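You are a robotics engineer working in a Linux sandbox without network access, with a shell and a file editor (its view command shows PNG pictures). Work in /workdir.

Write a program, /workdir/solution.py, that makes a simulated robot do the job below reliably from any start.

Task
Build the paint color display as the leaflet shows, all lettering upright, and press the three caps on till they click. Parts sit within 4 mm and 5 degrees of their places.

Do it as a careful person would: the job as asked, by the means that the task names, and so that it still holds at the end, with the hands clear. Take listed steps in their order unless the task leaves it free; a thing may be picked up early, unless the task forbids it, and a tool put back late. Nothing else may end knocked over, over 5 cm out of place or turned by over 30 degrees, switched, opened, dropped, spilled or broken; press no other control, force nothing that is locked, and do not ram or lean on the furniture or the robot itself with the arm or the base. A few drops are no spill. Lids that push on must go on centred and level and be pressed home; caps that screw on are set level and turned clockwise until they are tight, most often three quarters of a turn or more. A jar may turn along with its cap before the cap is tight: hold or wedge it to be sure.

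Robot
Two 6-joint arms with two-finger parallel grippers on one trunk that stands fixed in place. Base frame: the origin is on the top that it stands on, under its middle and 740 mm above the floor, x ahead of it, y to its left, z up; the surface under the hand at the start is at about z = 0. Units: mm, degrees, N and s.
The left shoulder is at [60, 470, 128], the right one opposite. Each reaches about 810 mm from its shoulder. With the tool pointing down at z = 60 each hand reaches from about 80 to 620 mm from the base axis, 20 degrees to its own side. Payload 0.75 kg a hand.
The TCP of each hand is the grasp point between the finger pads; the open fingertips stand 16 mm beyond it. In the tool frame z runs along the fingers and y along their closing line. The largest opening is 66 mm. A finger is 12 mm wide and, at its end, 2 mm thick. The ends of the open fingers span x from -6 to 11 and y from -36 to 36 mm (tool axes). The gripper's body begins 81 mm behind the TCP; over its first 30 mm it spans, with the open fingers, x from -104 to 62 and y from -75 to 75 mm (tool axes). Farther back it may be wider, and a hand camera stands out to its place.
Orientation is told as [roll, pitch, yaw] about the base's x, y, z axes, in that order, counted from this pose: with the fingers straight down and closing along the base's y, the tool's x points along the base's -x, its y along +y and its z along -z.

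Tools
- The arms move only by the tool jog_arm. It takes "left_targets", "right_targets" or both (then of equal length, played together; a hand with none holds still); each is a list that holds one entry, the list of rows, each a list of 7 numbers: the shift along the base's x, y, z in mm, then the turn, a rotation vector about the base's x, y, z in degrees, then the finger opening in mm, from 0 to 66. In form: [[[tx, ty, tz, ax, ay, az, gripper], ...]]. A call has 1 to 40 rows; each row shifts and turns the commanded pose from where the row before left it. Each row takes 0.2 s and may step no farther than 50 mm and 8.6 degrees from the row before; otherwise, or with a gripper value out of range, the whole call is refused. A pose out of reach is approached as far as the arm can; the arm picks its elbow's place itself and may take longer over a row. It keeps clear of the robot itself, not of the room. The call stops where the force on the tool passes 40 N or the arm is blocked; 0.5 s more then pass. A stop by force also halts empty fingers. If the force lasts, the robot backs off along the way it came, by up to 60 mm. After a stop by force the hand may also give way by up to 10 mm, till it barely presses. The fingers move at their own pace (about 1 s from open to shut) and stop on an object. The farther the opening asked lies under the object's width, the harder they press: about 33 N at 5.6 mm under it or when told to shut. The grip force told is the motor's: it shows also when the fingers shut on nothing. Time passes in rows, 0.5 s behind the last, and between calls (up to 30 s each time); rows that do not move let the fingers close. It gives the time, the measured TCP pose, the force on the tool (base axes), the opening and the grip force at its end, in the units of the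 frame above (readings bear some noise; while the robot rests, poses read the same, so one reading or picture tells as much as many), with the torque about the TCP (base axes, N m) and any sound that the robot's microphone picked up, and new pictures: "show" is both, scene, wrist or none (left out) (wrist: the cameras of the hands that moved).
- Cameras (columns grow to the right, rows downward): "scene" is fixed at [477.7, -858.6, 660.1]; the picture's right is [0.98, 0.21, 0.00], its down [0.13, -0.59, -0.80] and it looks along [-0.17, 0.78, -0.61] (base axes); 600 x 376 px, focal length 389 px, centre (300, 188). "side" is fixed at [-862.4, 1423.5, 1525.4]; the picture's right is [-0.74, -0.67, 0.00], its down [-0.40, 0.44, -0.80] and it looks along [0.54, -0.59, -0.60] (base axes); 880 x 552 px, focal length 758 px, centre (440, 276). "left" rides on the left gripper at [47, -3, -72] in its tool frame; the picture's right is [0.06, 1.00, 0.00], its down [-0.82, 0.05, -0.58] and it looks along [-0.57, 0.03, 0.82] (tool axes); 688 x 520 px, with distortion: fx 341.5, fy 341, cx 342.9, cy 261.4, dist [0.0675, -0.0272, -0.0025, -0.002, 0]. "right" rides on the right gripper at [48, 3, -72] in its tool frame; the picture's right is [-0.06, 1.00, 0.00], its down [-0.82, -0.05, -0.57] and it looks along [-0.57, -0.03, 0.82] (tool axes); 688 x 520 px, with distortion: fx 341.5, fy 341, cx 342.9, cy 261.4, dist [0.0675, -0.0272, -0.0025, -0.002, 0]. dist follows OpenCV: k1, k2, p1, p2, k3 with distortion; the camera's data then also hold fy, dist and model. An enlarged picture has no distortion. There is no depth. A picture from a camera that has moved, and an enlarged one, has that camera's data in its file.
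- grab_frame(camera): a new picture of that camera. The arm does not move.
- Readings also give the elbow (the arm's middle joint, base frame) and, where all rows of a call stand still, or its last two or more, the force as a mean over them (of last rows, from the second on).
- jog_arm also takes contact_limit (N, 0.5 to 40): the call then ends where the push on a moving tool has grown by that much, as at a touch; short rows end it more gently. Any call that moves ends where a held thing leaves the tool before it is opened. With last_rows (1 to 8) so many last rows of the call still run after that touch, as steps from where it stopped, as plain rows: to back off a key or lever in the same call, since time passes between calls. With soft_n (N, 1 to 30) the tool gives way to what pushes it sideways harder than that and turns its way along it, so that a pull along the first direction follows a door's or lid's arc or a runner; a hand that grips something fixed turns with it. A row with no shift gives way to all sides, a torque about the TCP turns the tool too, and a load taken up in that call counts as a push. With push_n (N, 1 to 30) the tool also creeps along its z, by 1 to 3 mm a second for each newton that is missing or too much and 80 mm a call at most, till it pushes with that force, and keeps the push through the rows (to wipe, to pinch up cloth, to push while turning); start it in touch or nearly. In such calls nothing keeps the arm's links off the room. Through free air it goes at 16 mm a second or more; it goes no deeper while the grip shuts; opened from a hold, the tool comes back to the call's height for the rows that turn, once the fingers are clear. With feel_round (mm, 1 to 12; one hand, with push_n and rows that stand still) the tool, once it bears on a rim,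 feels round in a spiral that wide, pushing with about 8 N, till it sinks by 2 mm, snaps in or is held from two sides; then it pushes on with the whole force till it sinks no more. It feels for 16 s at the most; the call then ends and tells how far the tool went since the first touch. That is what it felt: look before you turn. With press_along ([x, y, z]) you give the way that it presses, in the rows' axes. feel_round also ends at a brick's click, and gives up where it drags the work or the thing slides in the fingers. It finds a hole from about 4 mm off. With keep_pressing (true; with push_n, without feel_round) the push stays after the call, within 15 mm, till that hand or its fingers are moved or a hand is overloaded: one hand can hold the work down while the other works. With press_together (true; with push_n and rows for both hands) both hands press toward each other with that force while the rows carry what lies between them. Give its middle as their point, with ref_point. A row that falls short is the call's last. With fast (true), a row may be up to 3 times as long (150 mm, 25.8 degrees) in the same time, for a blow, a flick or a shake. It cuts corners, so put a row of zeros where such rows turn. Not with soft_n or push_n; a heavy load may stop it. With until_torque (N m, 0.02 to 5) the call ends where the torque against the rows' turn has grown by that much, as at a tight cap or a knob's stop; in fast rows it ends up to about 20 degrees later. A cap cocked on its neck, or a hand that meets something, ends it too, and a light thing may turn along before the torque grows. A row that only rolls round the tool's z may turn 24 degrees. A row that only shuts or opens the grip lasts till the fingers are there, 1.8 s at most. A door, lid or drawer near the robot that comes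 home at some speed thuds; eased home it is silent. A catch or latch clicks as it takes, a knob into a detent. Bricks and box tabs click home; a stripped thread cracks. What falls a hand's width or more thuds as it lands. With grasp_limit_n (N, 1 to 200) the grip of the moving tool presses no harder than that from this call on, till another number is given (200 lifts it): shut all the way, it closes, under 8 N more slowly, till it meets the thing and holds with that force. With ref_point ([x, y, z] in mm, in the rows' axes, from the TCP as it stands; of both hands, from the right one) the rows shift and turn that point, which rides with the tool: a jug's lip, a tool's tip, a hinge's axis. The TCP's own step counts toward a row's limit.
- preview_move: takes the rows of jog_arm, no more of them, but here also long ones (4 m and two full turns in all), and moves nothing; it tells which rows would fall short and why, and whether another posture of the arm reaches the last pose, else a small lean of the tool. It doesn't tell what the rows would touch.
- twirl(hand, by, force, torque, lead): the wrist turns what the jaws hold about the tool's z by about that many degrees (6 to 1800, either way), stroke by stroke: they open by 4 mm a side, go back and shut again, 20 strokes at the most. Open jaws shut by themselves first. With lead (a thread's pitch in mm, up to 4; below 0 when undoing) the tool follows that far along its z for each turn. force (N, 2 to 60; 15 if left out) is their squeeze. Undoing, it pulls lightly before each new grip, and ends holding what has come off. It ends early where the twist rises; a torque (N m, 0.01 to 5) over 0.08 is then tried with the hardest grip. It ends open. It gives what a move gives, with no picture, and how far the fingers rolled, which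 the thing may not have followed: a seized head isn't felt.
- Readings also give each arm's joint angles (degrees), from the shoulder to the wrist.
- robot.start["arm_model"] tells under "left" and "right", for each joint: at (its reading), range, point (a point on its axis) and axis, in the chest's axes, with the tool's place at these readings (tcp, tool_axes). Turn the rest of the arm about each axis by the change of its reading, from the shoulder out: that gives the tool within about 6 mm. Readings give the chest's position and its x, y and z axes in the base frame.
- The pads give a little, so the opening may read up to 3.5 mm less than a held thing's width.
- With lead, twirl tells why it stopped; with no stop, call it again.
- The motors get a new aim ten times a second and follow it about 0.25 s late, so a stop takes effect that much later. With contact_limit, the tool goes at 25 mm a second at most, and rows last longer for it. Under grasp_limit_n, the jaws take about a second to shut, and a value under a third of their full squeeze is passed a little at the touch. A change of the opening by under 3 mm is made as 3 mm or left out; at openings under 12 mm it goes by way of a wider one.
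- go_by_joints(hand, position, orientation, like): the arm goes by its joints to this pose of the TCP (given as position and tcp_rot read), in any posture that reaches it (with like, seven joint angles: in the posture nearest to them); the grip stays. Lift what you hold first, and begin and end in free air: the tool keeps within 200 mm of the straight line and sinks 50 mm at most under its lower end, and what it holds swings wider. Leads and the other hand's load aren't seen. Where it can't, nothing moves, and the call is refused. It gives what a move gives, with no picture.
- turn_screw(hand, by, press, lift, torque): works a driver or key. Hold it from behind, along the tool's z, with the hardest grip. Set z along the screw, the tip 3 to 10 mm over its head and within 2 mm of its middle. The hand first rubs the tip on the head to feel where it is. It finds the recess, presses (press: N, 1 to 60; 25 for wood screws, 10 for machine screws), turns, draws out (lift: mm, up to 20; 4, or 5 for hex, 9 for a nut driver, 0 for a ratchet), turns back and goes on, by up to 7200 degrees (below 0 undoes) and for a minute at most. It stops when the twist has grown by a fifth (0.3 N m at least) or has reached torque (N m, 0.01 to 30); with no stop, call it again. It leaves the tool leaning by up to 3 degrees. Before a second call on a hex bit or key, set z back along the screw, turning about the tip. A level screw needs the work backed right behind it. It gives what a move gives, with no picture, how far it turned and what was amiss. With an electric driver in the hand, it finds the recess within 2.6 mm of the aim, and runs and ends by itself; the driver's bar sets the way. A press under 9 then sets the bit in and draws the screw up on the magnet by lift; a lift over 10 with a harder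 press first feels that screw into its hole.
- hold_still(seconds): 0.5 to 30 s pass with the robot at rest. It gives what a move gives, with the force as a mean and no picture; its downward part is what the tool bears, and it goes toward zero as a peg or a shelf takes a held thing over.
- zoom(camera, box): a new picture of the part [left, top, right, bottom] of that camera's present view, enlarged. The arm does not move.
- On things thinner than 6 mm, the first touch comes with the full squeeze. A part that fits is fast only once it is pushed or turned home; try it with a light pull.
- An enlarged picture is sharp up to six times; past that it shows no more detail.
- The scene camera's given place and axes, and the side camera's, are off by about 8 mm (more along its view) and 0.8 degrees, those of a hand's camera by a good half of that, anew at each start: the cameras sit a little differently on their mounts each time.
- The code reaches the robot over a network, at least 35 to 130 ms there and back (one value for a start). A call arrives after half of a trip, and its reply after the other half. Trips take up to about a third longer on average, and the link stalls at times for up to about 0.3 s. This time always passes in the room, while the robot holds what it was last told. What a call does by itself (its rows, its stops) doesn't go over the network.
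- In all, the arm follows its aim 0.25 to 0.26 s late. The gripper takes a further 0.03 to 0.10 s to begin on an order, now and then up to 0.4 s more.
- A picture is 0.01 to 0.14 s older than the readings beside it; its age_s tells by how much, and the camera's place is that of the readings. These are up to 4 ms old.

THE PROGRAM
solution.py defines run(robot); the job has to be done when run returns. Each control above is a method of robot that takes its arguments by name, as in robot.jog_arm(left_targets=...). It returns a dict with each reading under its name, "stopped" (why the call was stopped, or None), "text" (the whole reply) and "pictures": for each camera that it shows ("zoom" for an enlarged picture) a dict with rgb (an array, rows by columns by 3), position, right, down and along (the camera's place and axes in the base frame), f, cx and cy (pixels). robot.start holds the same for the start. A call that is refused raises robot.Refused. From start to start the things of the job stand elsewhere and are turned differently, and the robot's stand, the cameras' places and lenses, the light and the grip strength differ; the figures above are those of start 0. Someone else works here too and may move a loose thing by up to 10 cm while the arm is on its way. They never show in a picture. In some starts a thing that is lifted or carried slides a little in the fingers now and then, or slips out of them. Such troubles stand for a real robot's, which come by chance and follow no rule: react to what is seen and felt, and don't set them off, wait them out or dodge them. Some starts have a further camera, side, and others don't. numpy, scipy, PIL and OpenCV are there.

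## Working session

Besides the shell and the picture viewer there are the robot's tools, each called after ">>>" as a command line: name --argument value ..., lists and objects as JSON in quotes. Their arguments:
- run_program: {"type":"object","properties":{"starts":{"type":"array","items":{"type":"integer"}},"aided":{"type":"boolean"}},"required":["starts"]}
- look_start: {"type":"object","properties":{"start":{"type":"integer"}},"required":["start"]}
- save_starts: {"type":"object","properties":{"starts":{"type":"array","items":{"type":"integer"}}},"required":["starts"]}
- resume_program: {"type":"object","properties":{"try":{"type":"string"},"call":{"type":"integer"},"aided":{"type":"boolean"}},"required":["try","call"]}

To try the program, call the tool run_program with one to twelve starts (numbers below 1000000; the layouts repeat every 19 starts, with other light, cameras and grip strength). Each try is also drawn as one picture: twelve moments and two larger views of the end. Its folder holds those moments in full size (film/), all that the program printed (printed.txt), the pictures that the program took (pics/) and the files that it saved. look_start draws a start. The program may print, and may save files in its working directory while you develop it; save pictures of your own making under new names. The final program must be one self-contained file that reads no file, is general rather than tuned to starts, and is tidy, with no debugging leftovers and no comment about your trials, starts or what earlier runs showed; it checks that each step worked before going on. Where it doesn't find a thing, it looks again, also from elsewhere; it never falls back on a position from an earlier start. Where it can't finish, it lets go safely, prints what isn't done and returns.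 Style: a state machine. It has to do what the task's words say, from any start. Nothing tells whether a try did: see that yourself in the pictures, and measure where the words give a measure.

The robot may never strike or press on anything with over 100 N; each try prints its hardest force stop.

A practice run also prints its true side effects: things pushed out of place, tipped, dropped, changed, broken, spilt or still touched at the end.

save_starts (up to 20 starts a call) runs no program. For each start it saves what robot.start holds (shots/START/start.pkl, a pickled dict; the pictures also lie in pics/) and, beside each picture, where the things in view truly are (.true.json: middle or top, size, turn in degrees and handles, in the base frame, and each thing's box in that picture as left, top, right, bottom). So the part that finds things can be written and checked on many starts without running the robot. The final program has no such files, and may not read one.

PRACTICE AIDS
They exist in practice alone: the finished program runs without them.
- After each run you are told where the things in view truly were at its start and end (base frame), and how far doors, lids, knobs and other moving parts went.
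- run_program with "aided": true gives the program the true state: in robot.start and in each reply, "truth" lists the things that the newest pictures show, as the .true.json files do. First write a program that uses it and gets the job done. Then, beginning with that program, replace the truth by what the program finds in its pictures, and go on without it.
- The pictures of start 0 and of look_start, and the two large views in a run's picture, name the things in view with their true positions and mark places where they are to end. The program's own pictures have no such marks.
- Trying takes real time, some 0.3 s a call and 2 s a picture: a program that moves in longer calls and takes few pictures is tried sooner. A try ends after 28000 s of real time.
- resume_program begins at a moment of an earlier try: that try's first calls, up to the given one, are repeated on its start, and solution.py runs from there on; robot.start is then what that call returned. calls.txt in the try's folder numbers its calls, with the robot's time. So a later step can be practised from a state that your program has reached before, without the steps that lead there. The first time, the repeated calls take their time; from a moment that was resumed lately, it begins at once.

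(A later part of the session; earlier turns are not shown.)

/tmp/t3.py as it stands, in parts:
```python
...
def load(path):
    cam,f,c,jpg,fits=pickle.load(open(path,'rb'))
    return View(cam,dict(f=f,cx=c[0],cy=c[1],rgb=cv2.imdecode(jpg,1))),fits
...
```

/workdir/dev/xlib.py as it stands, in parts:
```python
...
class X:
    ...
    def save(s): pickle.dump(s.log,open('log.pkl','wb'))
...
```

View /workdir/runs/058_start627066/film.png

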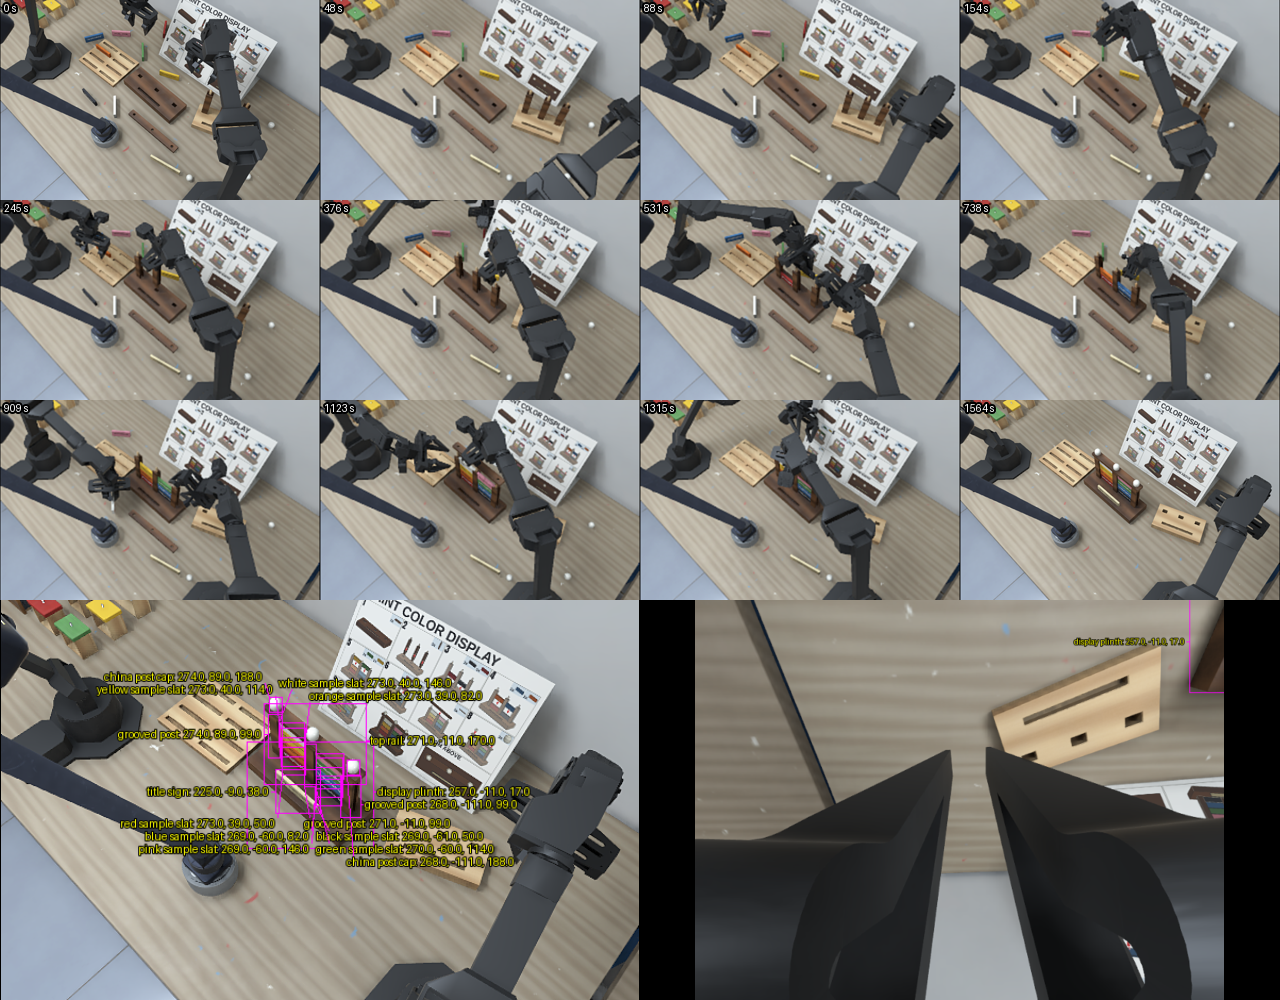

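View /workdir/runs/058_start627100/film.png

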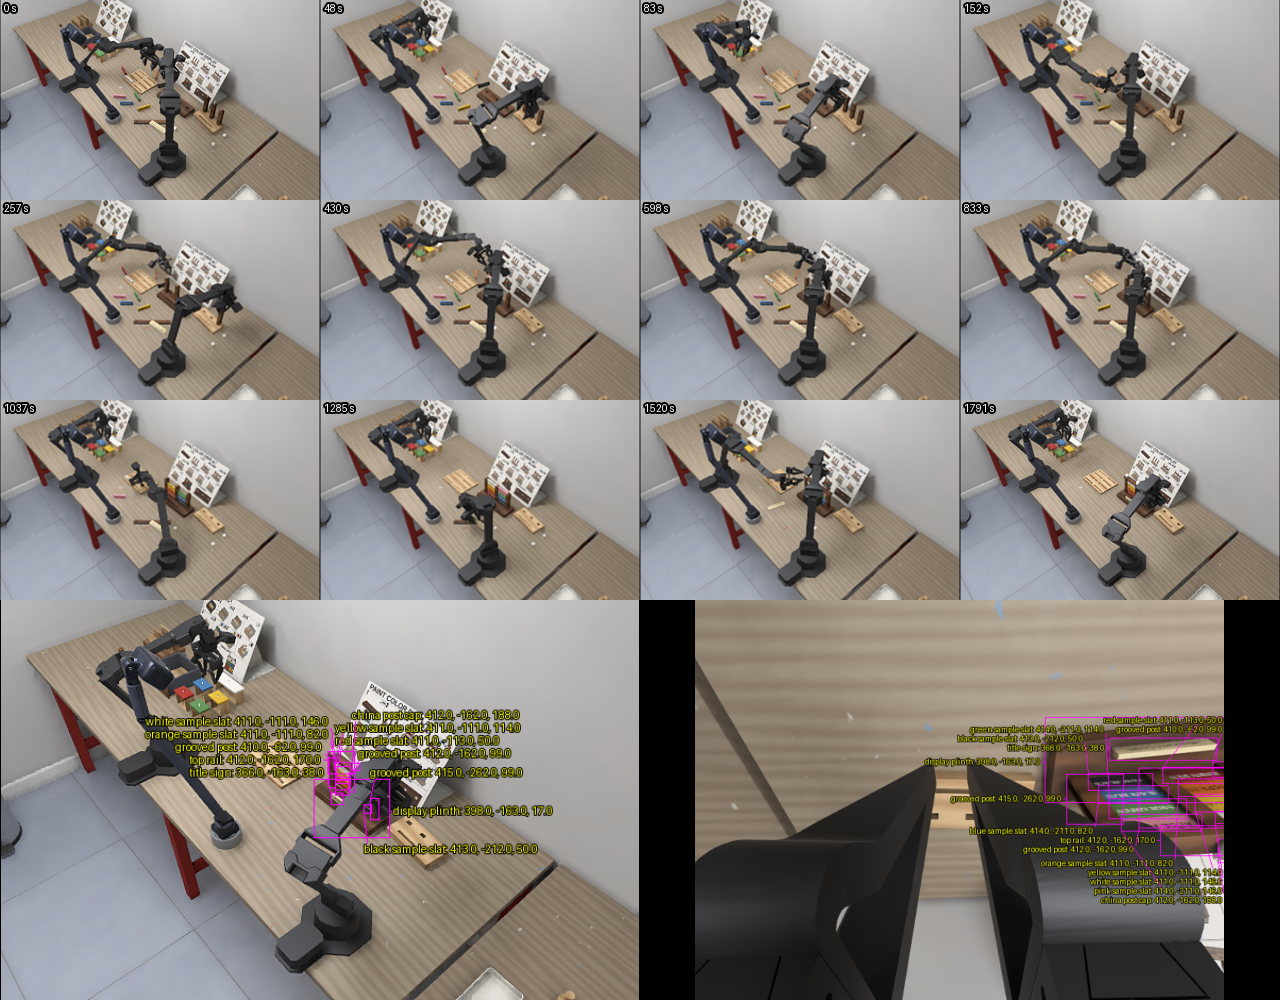

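View /workdir/runs/058_start627184/film.png

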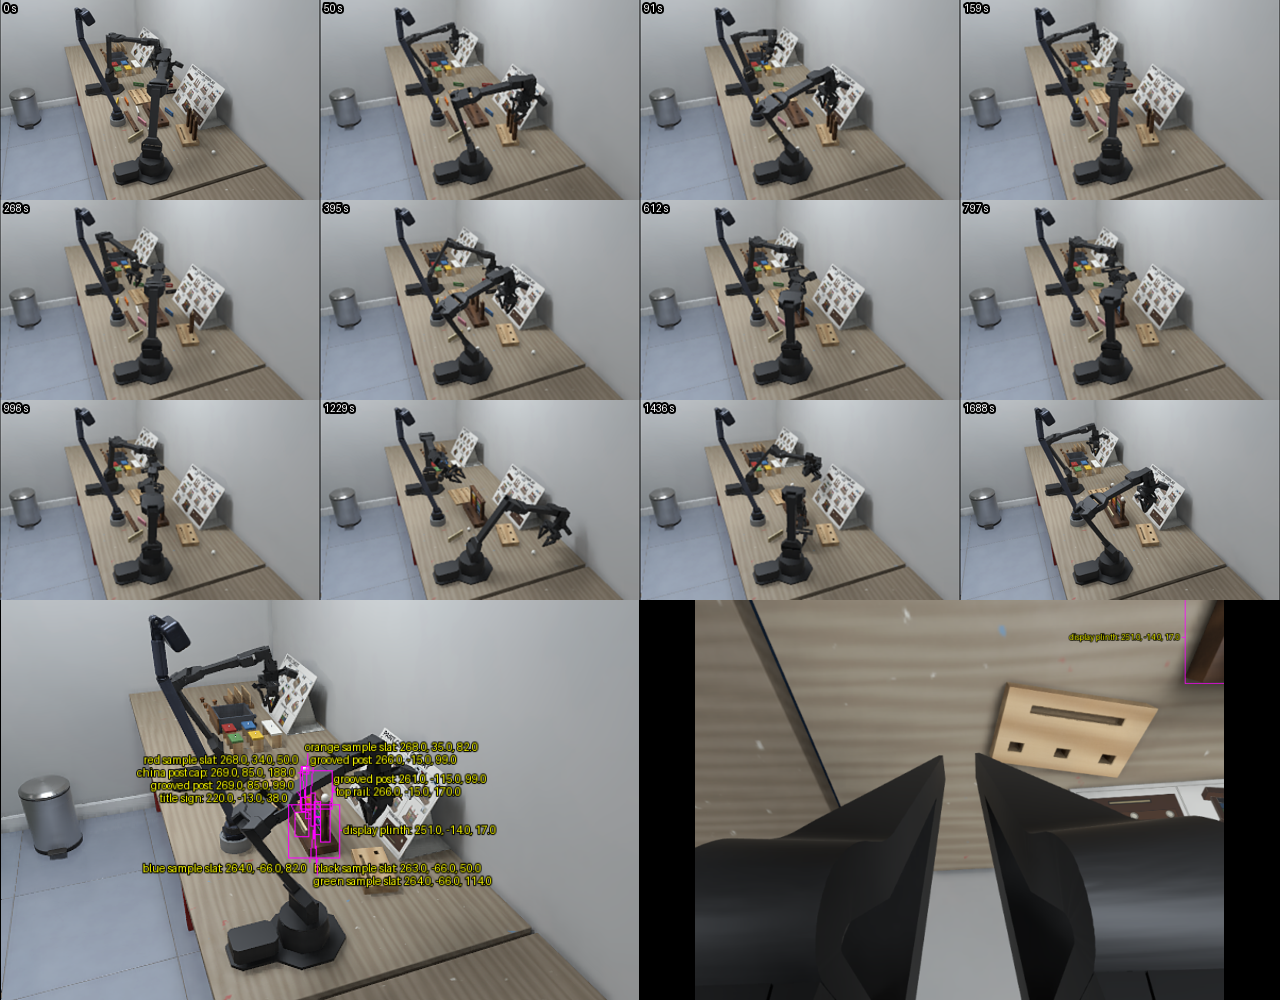

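```bash
cd /workdir; for s in 627100 627184; do echo == $s; tail -8 runs/058_start$s/printed.txt; grep -n -i click runs/058_start$s/calls.txt | tail -8 | cut -c1-220; ls runs/058_start$s/pics | grep png | sort -n | tail -12; tail -5 runs/058_start$s/calls.txt | cut -c1-200; done
```

```text
== 627100
the white has slid in the fingers
the display is built
841_zoom.png
849_zoom.png
852_left.png
853_zoom.png
870_right.png
871_zoom.png
881_zoom.png
885_zoom.png
889_zoom.png
892_zoom.png
894_zoom.png
899_zoom.png
837 1775.2 s zoom
838 1781.6 s jog_arm
839 1782.7 s jog_arm
840 1790.2 s jog_arm
841 1791.3 s jog_arm
== 627184
the display is built
802_zoom.png
807_zoom.png
811_right.png
812_zoom.png
831_right.png
832_zoom.png
842_zoom.png
848_zoom.png
852_zoom.png
858_zoom.png
878_zoom.png
883_zoom.png
823 1678.9 s jog_arm
824 1680.0 s jog_arm
825 1681.2 s jog_arm
826 1687.0 s jog_arm
827 1688.2 s jog_arm
```

```bash
cd /workdir; grep -n "^def \|^class " solution.py | wc -l; sed -n '/^class Job/,$p' solution.py | head -0; tail -330 solution.py
```

```text
59
    def _snap(self):
        """Presses down, harder each time, till a cap is heard to click."""
        for force in (10, 16, 22, 28):
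            if not self.clicked:
                self.arms.push(self.hand, force)

    def _place(self):
        """The seat's pose in the plinth's frame, turned the way that the part is."""
        T = inv(self.belief.where(self.plinth)) @ self.seat.pose(self.belief, self.plinth)
        return min((T @ spin for spin in self.seat.turns()), key=lambda place: apart(place, self.thing.local)[1])

    def offset(self):
        """The shift and turn of the part from its seat."""
        return untwist(inv(self._place()) @ self.thing.local)

    def _find(self, scan):
        """Finds the part in its guides at any height, level or else askew; says whether it is there."""
        level = [shift(Z * height) @ self._place() for height in np.arange(0, self.seat.entry + 5, 5)]
        if self.eyes.find_among(scan, self.thing, level, spread([0.3, 0.3, 2.0], [0.5, 1.5, 0.5]), level[0]):
            return True
        askew = [shift(Z * 10) @ place @ turn(Y * angle * DEG) for place in level[::2] for angle in range(-55, 56, 10)]
        return self.seat.kind == "slat" and self.eyes.find_among(
            scan, self.thing, askew, spread([3, 0.5, 4], [0.5, 4, 0.5]))

    def behold(self):
        """Looks for the part in its guides from several sides; says whether it is there.

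        For a cap that has clicked it is enough that the rail under it is seen in its place.
        """
        belief, thing, used, coloured = self.belief, self.thing, [], 0
        rail = next(seat.thing for seat in self.worker.seats if seat.kind == "rail")
        for attempt, hand in enumerate([OTHER[self.hand]] * 3 + [self.hand]):
            if attempt and not self.worker.watch_thing(hand, thing, used):
                continue
            scan = self.eyes.close(hand, apply(belief.where(thing), thing.shape.skin[0]), 35)
            if scan and (self.worker.track_display(scan) or attempt):
                if self.clicked and self.eyes.track(scan, rail) or self._find(scan):
                    return True
                filled, shown = scan.fill(thing, belief.where(self.plinth) @ self._place())
                coloured += filled > 0.85 and shown > 0.5
        return coloured >= 2

    def press(self):
        """Presses the part home with the shut fingertips, on its higher end."""
        belief, arms, offset, size = self.belief, self.arms, self.offset(), self.thing.shape.size
        along = -np.sign(offset[4]) * min(size[0] / 2 - 22, 60) * (abs(offset[4]) > DEG and self.seat.kind != "cap")
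        hand = self.worker.touch(self.thing, apply(belief.where(self.thing), [along, 0, size[2] / 2]), [-8 * Z])
        if not hand:
            raise Setback(f"no way to press the {self.seat.name}")
        self.hand = hand
        if self.seat.kind == "cap":
            self._snap()
        else:
            arms.slide(hand, shift(Z * -10) @ belief.tool(hand), 2, free=False)
        self.worker.unsettle(1.0, 0.3)
        self.worker.withdraw(hand)


# ---------------------------------------------------------------------------- the state machine

class Job:
    """Each state is a method that does one step and returns the next state."""

    PATIENCE = 20    # how many tries and setbacks one part may cost
    RESTARTS = 3    # how often the survey may be begun anew before the first part is taken

    def __init__(self, robot):
        self.robot, self.restarts = robot, 0
        self._begin(robot.start)
        self.state = self.survey

    def _begin(self, reading):
        self.worker = Worker(self.robot)
        self.worker.arms.note(reading)
        self.belief, self.plinth, self.seats = self.worker.belief, self.worker.plinth, self.worker.seats
        self.plan, self.fitting = None, None
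        self.strays, self.failed, self.effort = [], [], collections.Counter()

    def run(self):
        while self.state:
            try:
                self.state = self.state()
            except Exception as trouble:    # a Setback, a refused call or a failed computation
                print(trouble)
                self.state = {self.give_up: self.finish, self.finish: self.report}.get(self.state, self.recover)

    @property
    def seat(self):
        """The first seat that is still empty."""
        return next((seat for seat in self.seats if seat.thing is None), None)

    def _loose(self):
        seated = [seat.thing for seat in self.seats]
        return [thing for thing in self.worker.parts if thing.known and thing not in seated]

    def _held(self):
        return self.worker.held("left") or self.worker.held("right")

    def _planner(self, thing, **options):
        return Planner(self.belief, self.plinth, thing, failed=self.failed, **options)

    def _later(self, thing):
        """A planner for the time when the display has grown to where a part is due."""
        due = max(k for k, seat in enumerate(self.seats) if seat.name == thing.name)
        T = self.belief.where(self.plinth)
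        return self._planner(thing, more=[SHAPES[seat.kind].boxes.at(T @ seat.place) for seat in self.seats[:due]])

    def _aside(self, thing):
        return self._later(thing).aside(self._planner(thing).picks())

    @staticmethod
    def _ease(planner):
        return min([hold.cost for hold in planner.picks()], default=50.0)

    def _hindrance(self, thing):
        """A loose part that rests on the given one, or else keeps the fingers from it."""
        boxes = thing.shape.boxes.at(self.belief.where(thing))
        near = {other: other.shape.boxes.at(self.belief.where(other)) for other in self._loose()
                if other is not thing and other.kind != "post"}
        for other, its in near.items():
            if its.centre[0, 2] > boxes.centre[0, 2] + 3 and its.gap(boxes.at(shift(Z * 12))) < -2:
                return other
        if self.plan.cost > 12:
            ease = self._ease(self._planner(thing))
            freeing = (other for other, its in near.items() if its.gap(boxes, 60) < 60
                       and self._ease(self._planner(thing, without=[other])) < ease - 3)
            hemming = (other for other, its in near.items() if self.plan.cost == np.inf and its.gap(boxes) < 25)
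            return next(itertools.chain(freeing, hemming), None)
        return None

    # -- the states

    def survey(self):
        """Finds the things; what is found has to agree with all the pictures taken."""
        self.worker.survey(scatter=0.25 * self.restarts)
        accord = min(self.worker.eyes.accord(hand) for hand in HANDS)
        if accord < 0.55 and self.restarts < self.RESTARTS - 1:
            print("the pictures do not agree with each other")
            return self.restart
        for _ in range(2):
            if self.worker.eyes.missing():
                self.worker.survey(scatter=1.0, again=True)
        self.belief.surveyed = True
        if not self.plinth.known:
            print("the plinth is not found")
            return self.restart if self.restarts < self.RESTARTS else self.give_up
        return self.look_ahead

    def restart(self):
        """Forgets all that has been learned of arms, cameras and things."""
        self.restarts += 1
        self.worker.park()
        self._begin(self.worker.arms.reading)
        return self.survey

    def look_ahead(self):
        """Notes the parts that the growing display would hem in."""
        plinth = self.plinth.shape.boxes.at(self.belief.where(self.plinth))
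        for thing in self._loose():
            if thing.kind != "post" and thing.shape.boxes.at(self.belief.where(thing)).gap(plinth, 100) < 100:
                if self._ease(self._later(thing)) > max(self._ease(self._planner(thing)) + 1.5, 3.0):
                    self.strays.append(thing)
        return self.choose

    def choose(self):
        """Decides what to do next, from what the hands hold and which seat is next."""
        self.worker.note_losses()
        seat, held, self.fitting = self.seat, self._held(), None
        if seat is None:
            return self.finish
        if self.effort["tries"] > self.PATIENCE:
            return self.give_up
        due = [thing for thing in self._loose() if thing.name == seat.name]
        if held:
            meant = self.plan
            self.plan = self._planner(held).plan(seat) if held in due and held not in self.strays else None
            self.plan = self.plan if self.plan and self.plan.cost < np.inf else self._aside(held)
            if meant.way == "seat" and self.plan.way != "seat":
                self.failed.append(meant.first)
        elif not due or self.effort["searches"] < 1 and self.worker.eyes.missing():
            return self.search
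        elif self.strays:
            self.plan = self._aside(self.strays[0])
            if self.plan.cost == np.inf or not self.plan.thing.known:
                self.strays.pop(0)
                return self.choose
        else:
            self.plan = min((self._planner(thing).plan(seat) for thing in due), key=lambda plan: plan.cost)
        hindrance = None if held else self._hindrance(self.plan.thing)
        if hindrance and self.effort[hindrance] < 2:
            self.effort[hindrance] += 1
            self.strays.insert(0, hindrance)
            return self.choose
        if self.plan.cost < np.inf:
            ways = {"seat": self.hover, "air": self.hand_over, "table": self.set_down}
            return ways[self.plan.way] if held else self.pick
        if not held and self._aside(self.plan.thing).cost < np.inf:
            self.effort["tries"] += 2
            self.strays.insert(0, self.plan.thing)
            return self.choose
        if self.plan.thing.parent is None:
            return self.shove
        raise Setback(f"no way to move the {self.plan.thing.name}")

    def search(self):
        self.effort.update(searches=1, tries=2)
        for thing in self.worker.eyes.missing():
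            if thing.tumbled:
                self.worker.search_round(thing)
        if self.worker.eyes.missing():
            self.worker.survey(scatter=1.0, again=True)
        return self.choose

    def shove(self):
        self.effort["tries"] += 1
        self.worker.shove(self.plan.thing)
        return self.choose

    def pick(self):
        self.effort["tries"] += 1
        self.worker.take(self.plan.thing, self.plan.first)
        return self.choose

    def hand_over(self):
        self.effort["tries"] += 1
        giver = self.plan.first
        self.worker.make_room(giver.hand, [self.plan.place @ giver.grip.tool])
        self.worker.go(giver.hand, self.plan.place @ giver.grip.tool)
        self.worker.take(self.plan.thing, self.plan.second)
        return self.choose

    def set_down(self):
        thing = self.plan.thing
        self.worker.set_down(thing, self.plan.place)
        if thing in self.strays:
            self.strays = [stray for stray in self.strays if stray is not thing]
            self.effort["tries"] -= 1
        if thing.kind == "cap" and (self.failed or thing.local[2, 2] < 0.9):
            self.belief.lose(thing)    # it may have rolled or tipped
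            return self.search
        return self.choose

    def hover(self):
        self.fitting = Fitting(self.worker, self.plan.thing, self.seat)
        self.fitting.hover()
        return self.enter

    def enter(self):
        self.fitting.enter()
        return self.lower

    def lower(self):
        self.fitting.lower()
        return self.release

    def release(self):
        self.fitting.let_go()
        return self.check

    def check(self):
        """The part has to be seen in its seat, and a cap has to have clicked."""
        seat, fitting = self.seat, self.fitting
        if not fitting.behold():
            self.worker.find_display()
            if not fitting.behold():
                if fitting.clicked:
                    print("the display has come apart")
                    return self.give_up
                self.belief.lose(fitting.thing)
                self.fitting = None
                raise Setback(f"the {seat.name} is not in its place")
        if not fitting.home:
            self.effort.update(tries=1, presses=1)
            print(f"the {seat.name} is not home yet")
            wedged = seat.kind == "post" or seat.kind == "slat" and abs(fitting.offset()[4]) > 8 * DEG
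            return self.press if self.effort["presses"] % 3 and not wedged else self.choose
        seat.thing, self.failed, self.effort = fitting.thing, [], collections.Counter()
        return self.choose

    def press(self):
        self.fitting.press()
        return self.check

    def recover(self):
        """After a setback: notes what was lost, gets the hands free, and shuns the hold that failed."""
        self.effort["tries"] += 1
        if self.effort["tries"] > self.PATIENCE + 2:
            return self.give_up
        if self.plan and self.plan.first:
            self.failed.append(self.plan.second if self.plan.way == "air" and self._held() else self.plan.first)
        fitting = self.fitting
        if fitting and fitting.clicked and self._held():
            return self.release
        self.worker.note_losses()
        self.worker.back_off()
        if self.restarts < self.RESTARTS and not any(thing.width for thing in self.worker.parts):
            return self.restart
        if fitting:
            self.worker.find_display()
            off = (self.belief.where(fitting.thing) - fitting.seat.pose(self.belief, self.plinth))[:2, 3]
            if not fitting.thing.known and np.linalg.norm(off) < 10:
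                fitting.leave()    # it may have fallen into its guides
            if fitting.left:
                return self.check
            self.effort["fittings"] += 1
            if self.effort["fittings"] % 3 == 0 and self._held() and fitting.seat.kind != "post":
                self.strays.insert(0, fitting.thing)    # to be looked at and gripped anew
        return self.choose if self.belief.surveyed else self.survey

    def give_up(self):
        """Puts down what is still held."""
        self.worker.note_losses()
        self.worker.back_off()
        held = self._held()
        plan = held and self._aside(held)
        if plan and plan.cost < np.inf:
            self.worker.set_down(held, plan.place)
        return self.finish

    def finish(self):
        self.worker.park()
        return self.report

    def report(self):
        missing = [seat.name for seat in self.seats if seat.thing is None]
        print("not done: " + ", ".join(missing) if missing else "the display is built")


def run(robot):
    Job(robot).run()
```

```bash
cd /workdir; python - <<'E'
import glob,json,numpy as np
from PIL import Image,ImageDraw
W=Image.new('RGB',(5*320,2*2*300),'white')
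for r,s in enumerate((627100,627184)):
    fs=sorted(glob.glob(f'runs/058_start{s}/pics/*.png'),key=lambda f:int(f.split('/')[-1].split('_')[0]))[-10:]
    for k,f in enumerate(fs):
        j=json.load(open(f[:-3]+'json')); j=j.get('camera',j) if isinstance(j.get('camera'),dict) else j
        im=Image.open(f).convert('RGB'); ang=np.degrees(np.arctan2(j['right'][2],-j['down'][2]))
        im=im.rotate(ang,Image.BICUBIC,expand=True); im.thumbnail((320,300)); ImageDraw.Draw(im).text((4,4),f"{s} {f.split('/')[-1]}",fill='red')
        W.paste(im,(320*(k%5),300*(2*r+k//5)))
W.save('/tmp/caps.png')
E
python -c "
for l in (0,4,6,8,10,11,15,17,18): print(19*(34000+7*l)+l, end=', ')"
```

```text
646000, 646536, 646804, 647072, 647340, 647474, 648010, 648278, 648412, 
```

View /tmp/caps.png

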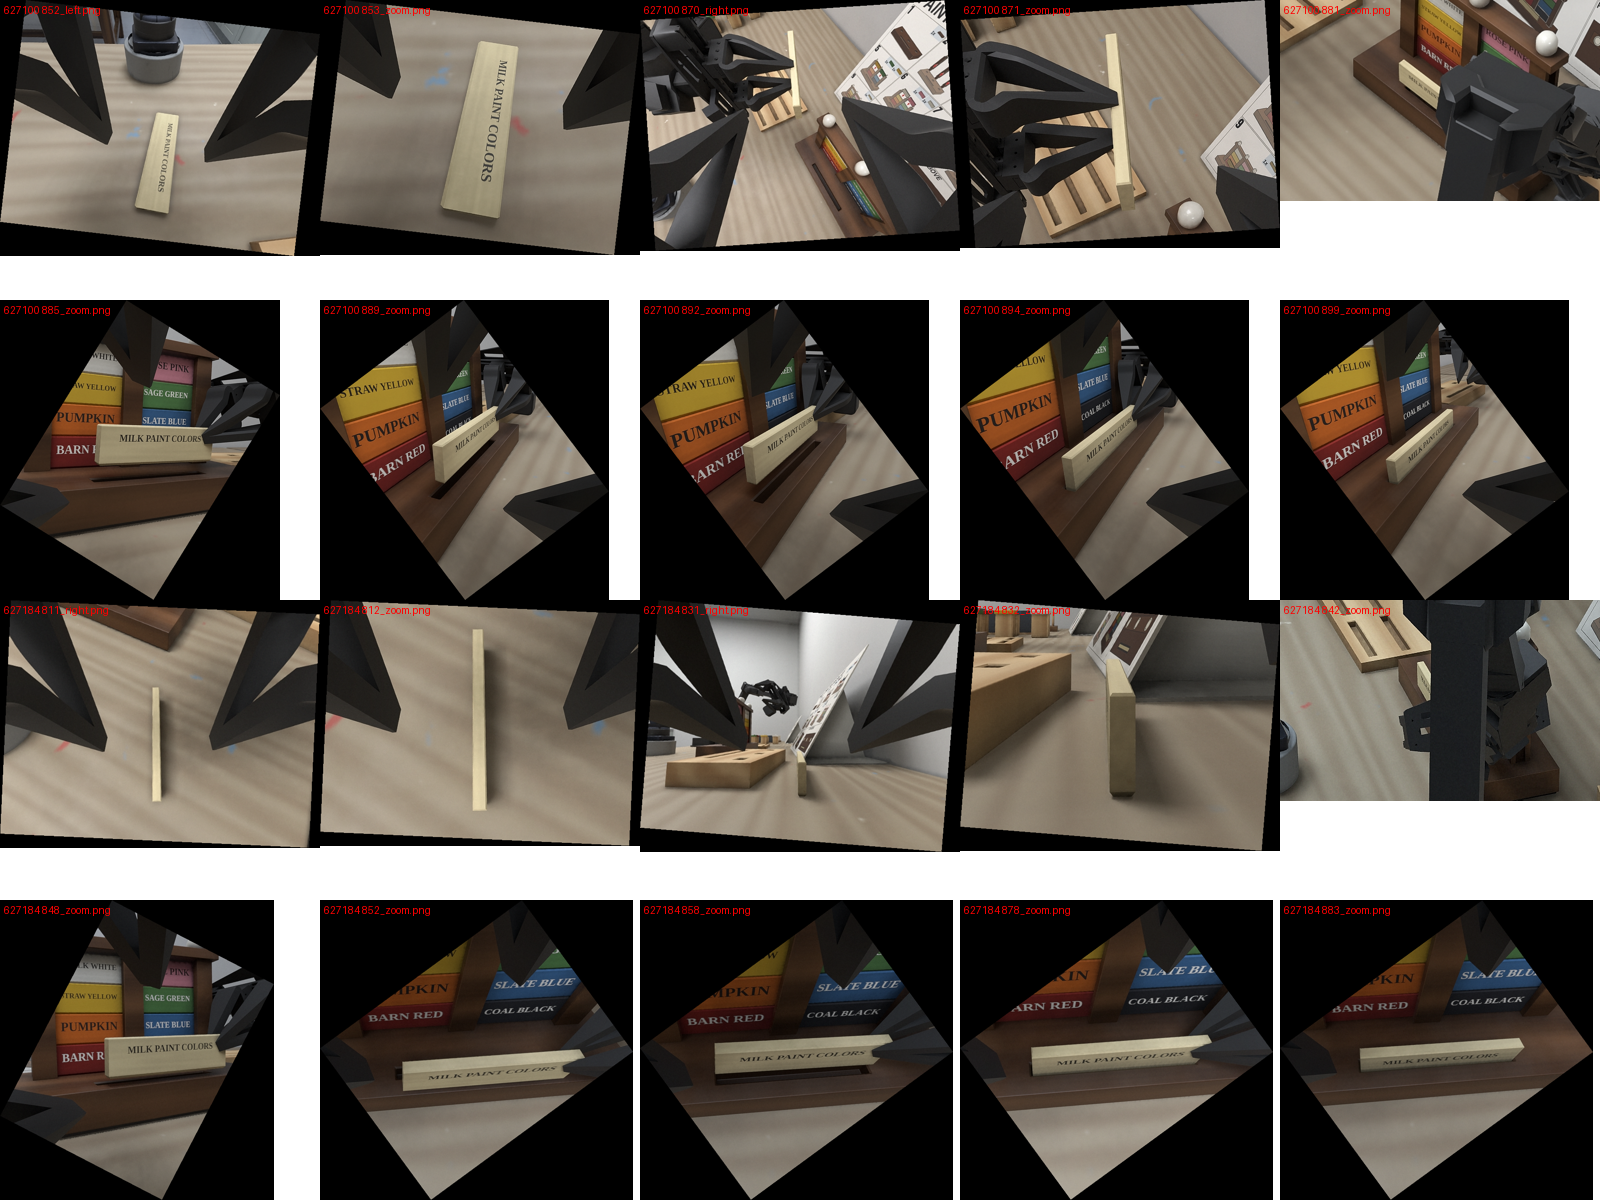

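```bash
cd /workdir; python - <<'E'
import glob,json,numpy as np
from PIL import Image,ImageDraw
s=627184
fs=sorted(glob.glob(f'runs/058_start{s}/pics/*.png'),key=lambda f:int(f.split('/')[-1].split('_')[0]))[-34:-10]
W=Image.new('RGB',(6*260,4*240),'white')
for k,f in enumerate(fs):
    j=json.load(open(f[:-3]+'json')); j=j.get('camera',j) if isinstance(j.get('camera'),dict) else j
    im=Image.open(f).convert('RGB'); ang=np.degrees(np.arctan2(j['right'][2],-j['down'][2]))
    im=im.rotate(ang,Image.BICUBIC,expand=True); im.thumbnail((260,240)); ImageDraw.Draw(im).text((4,4),f"{f.split('/')[-1]}",fill='red')
    W.paste(im,(260*(k%6),240*(k//6)))
W.save('/tmp/caps.png')
E
```

```text
(no output)
```

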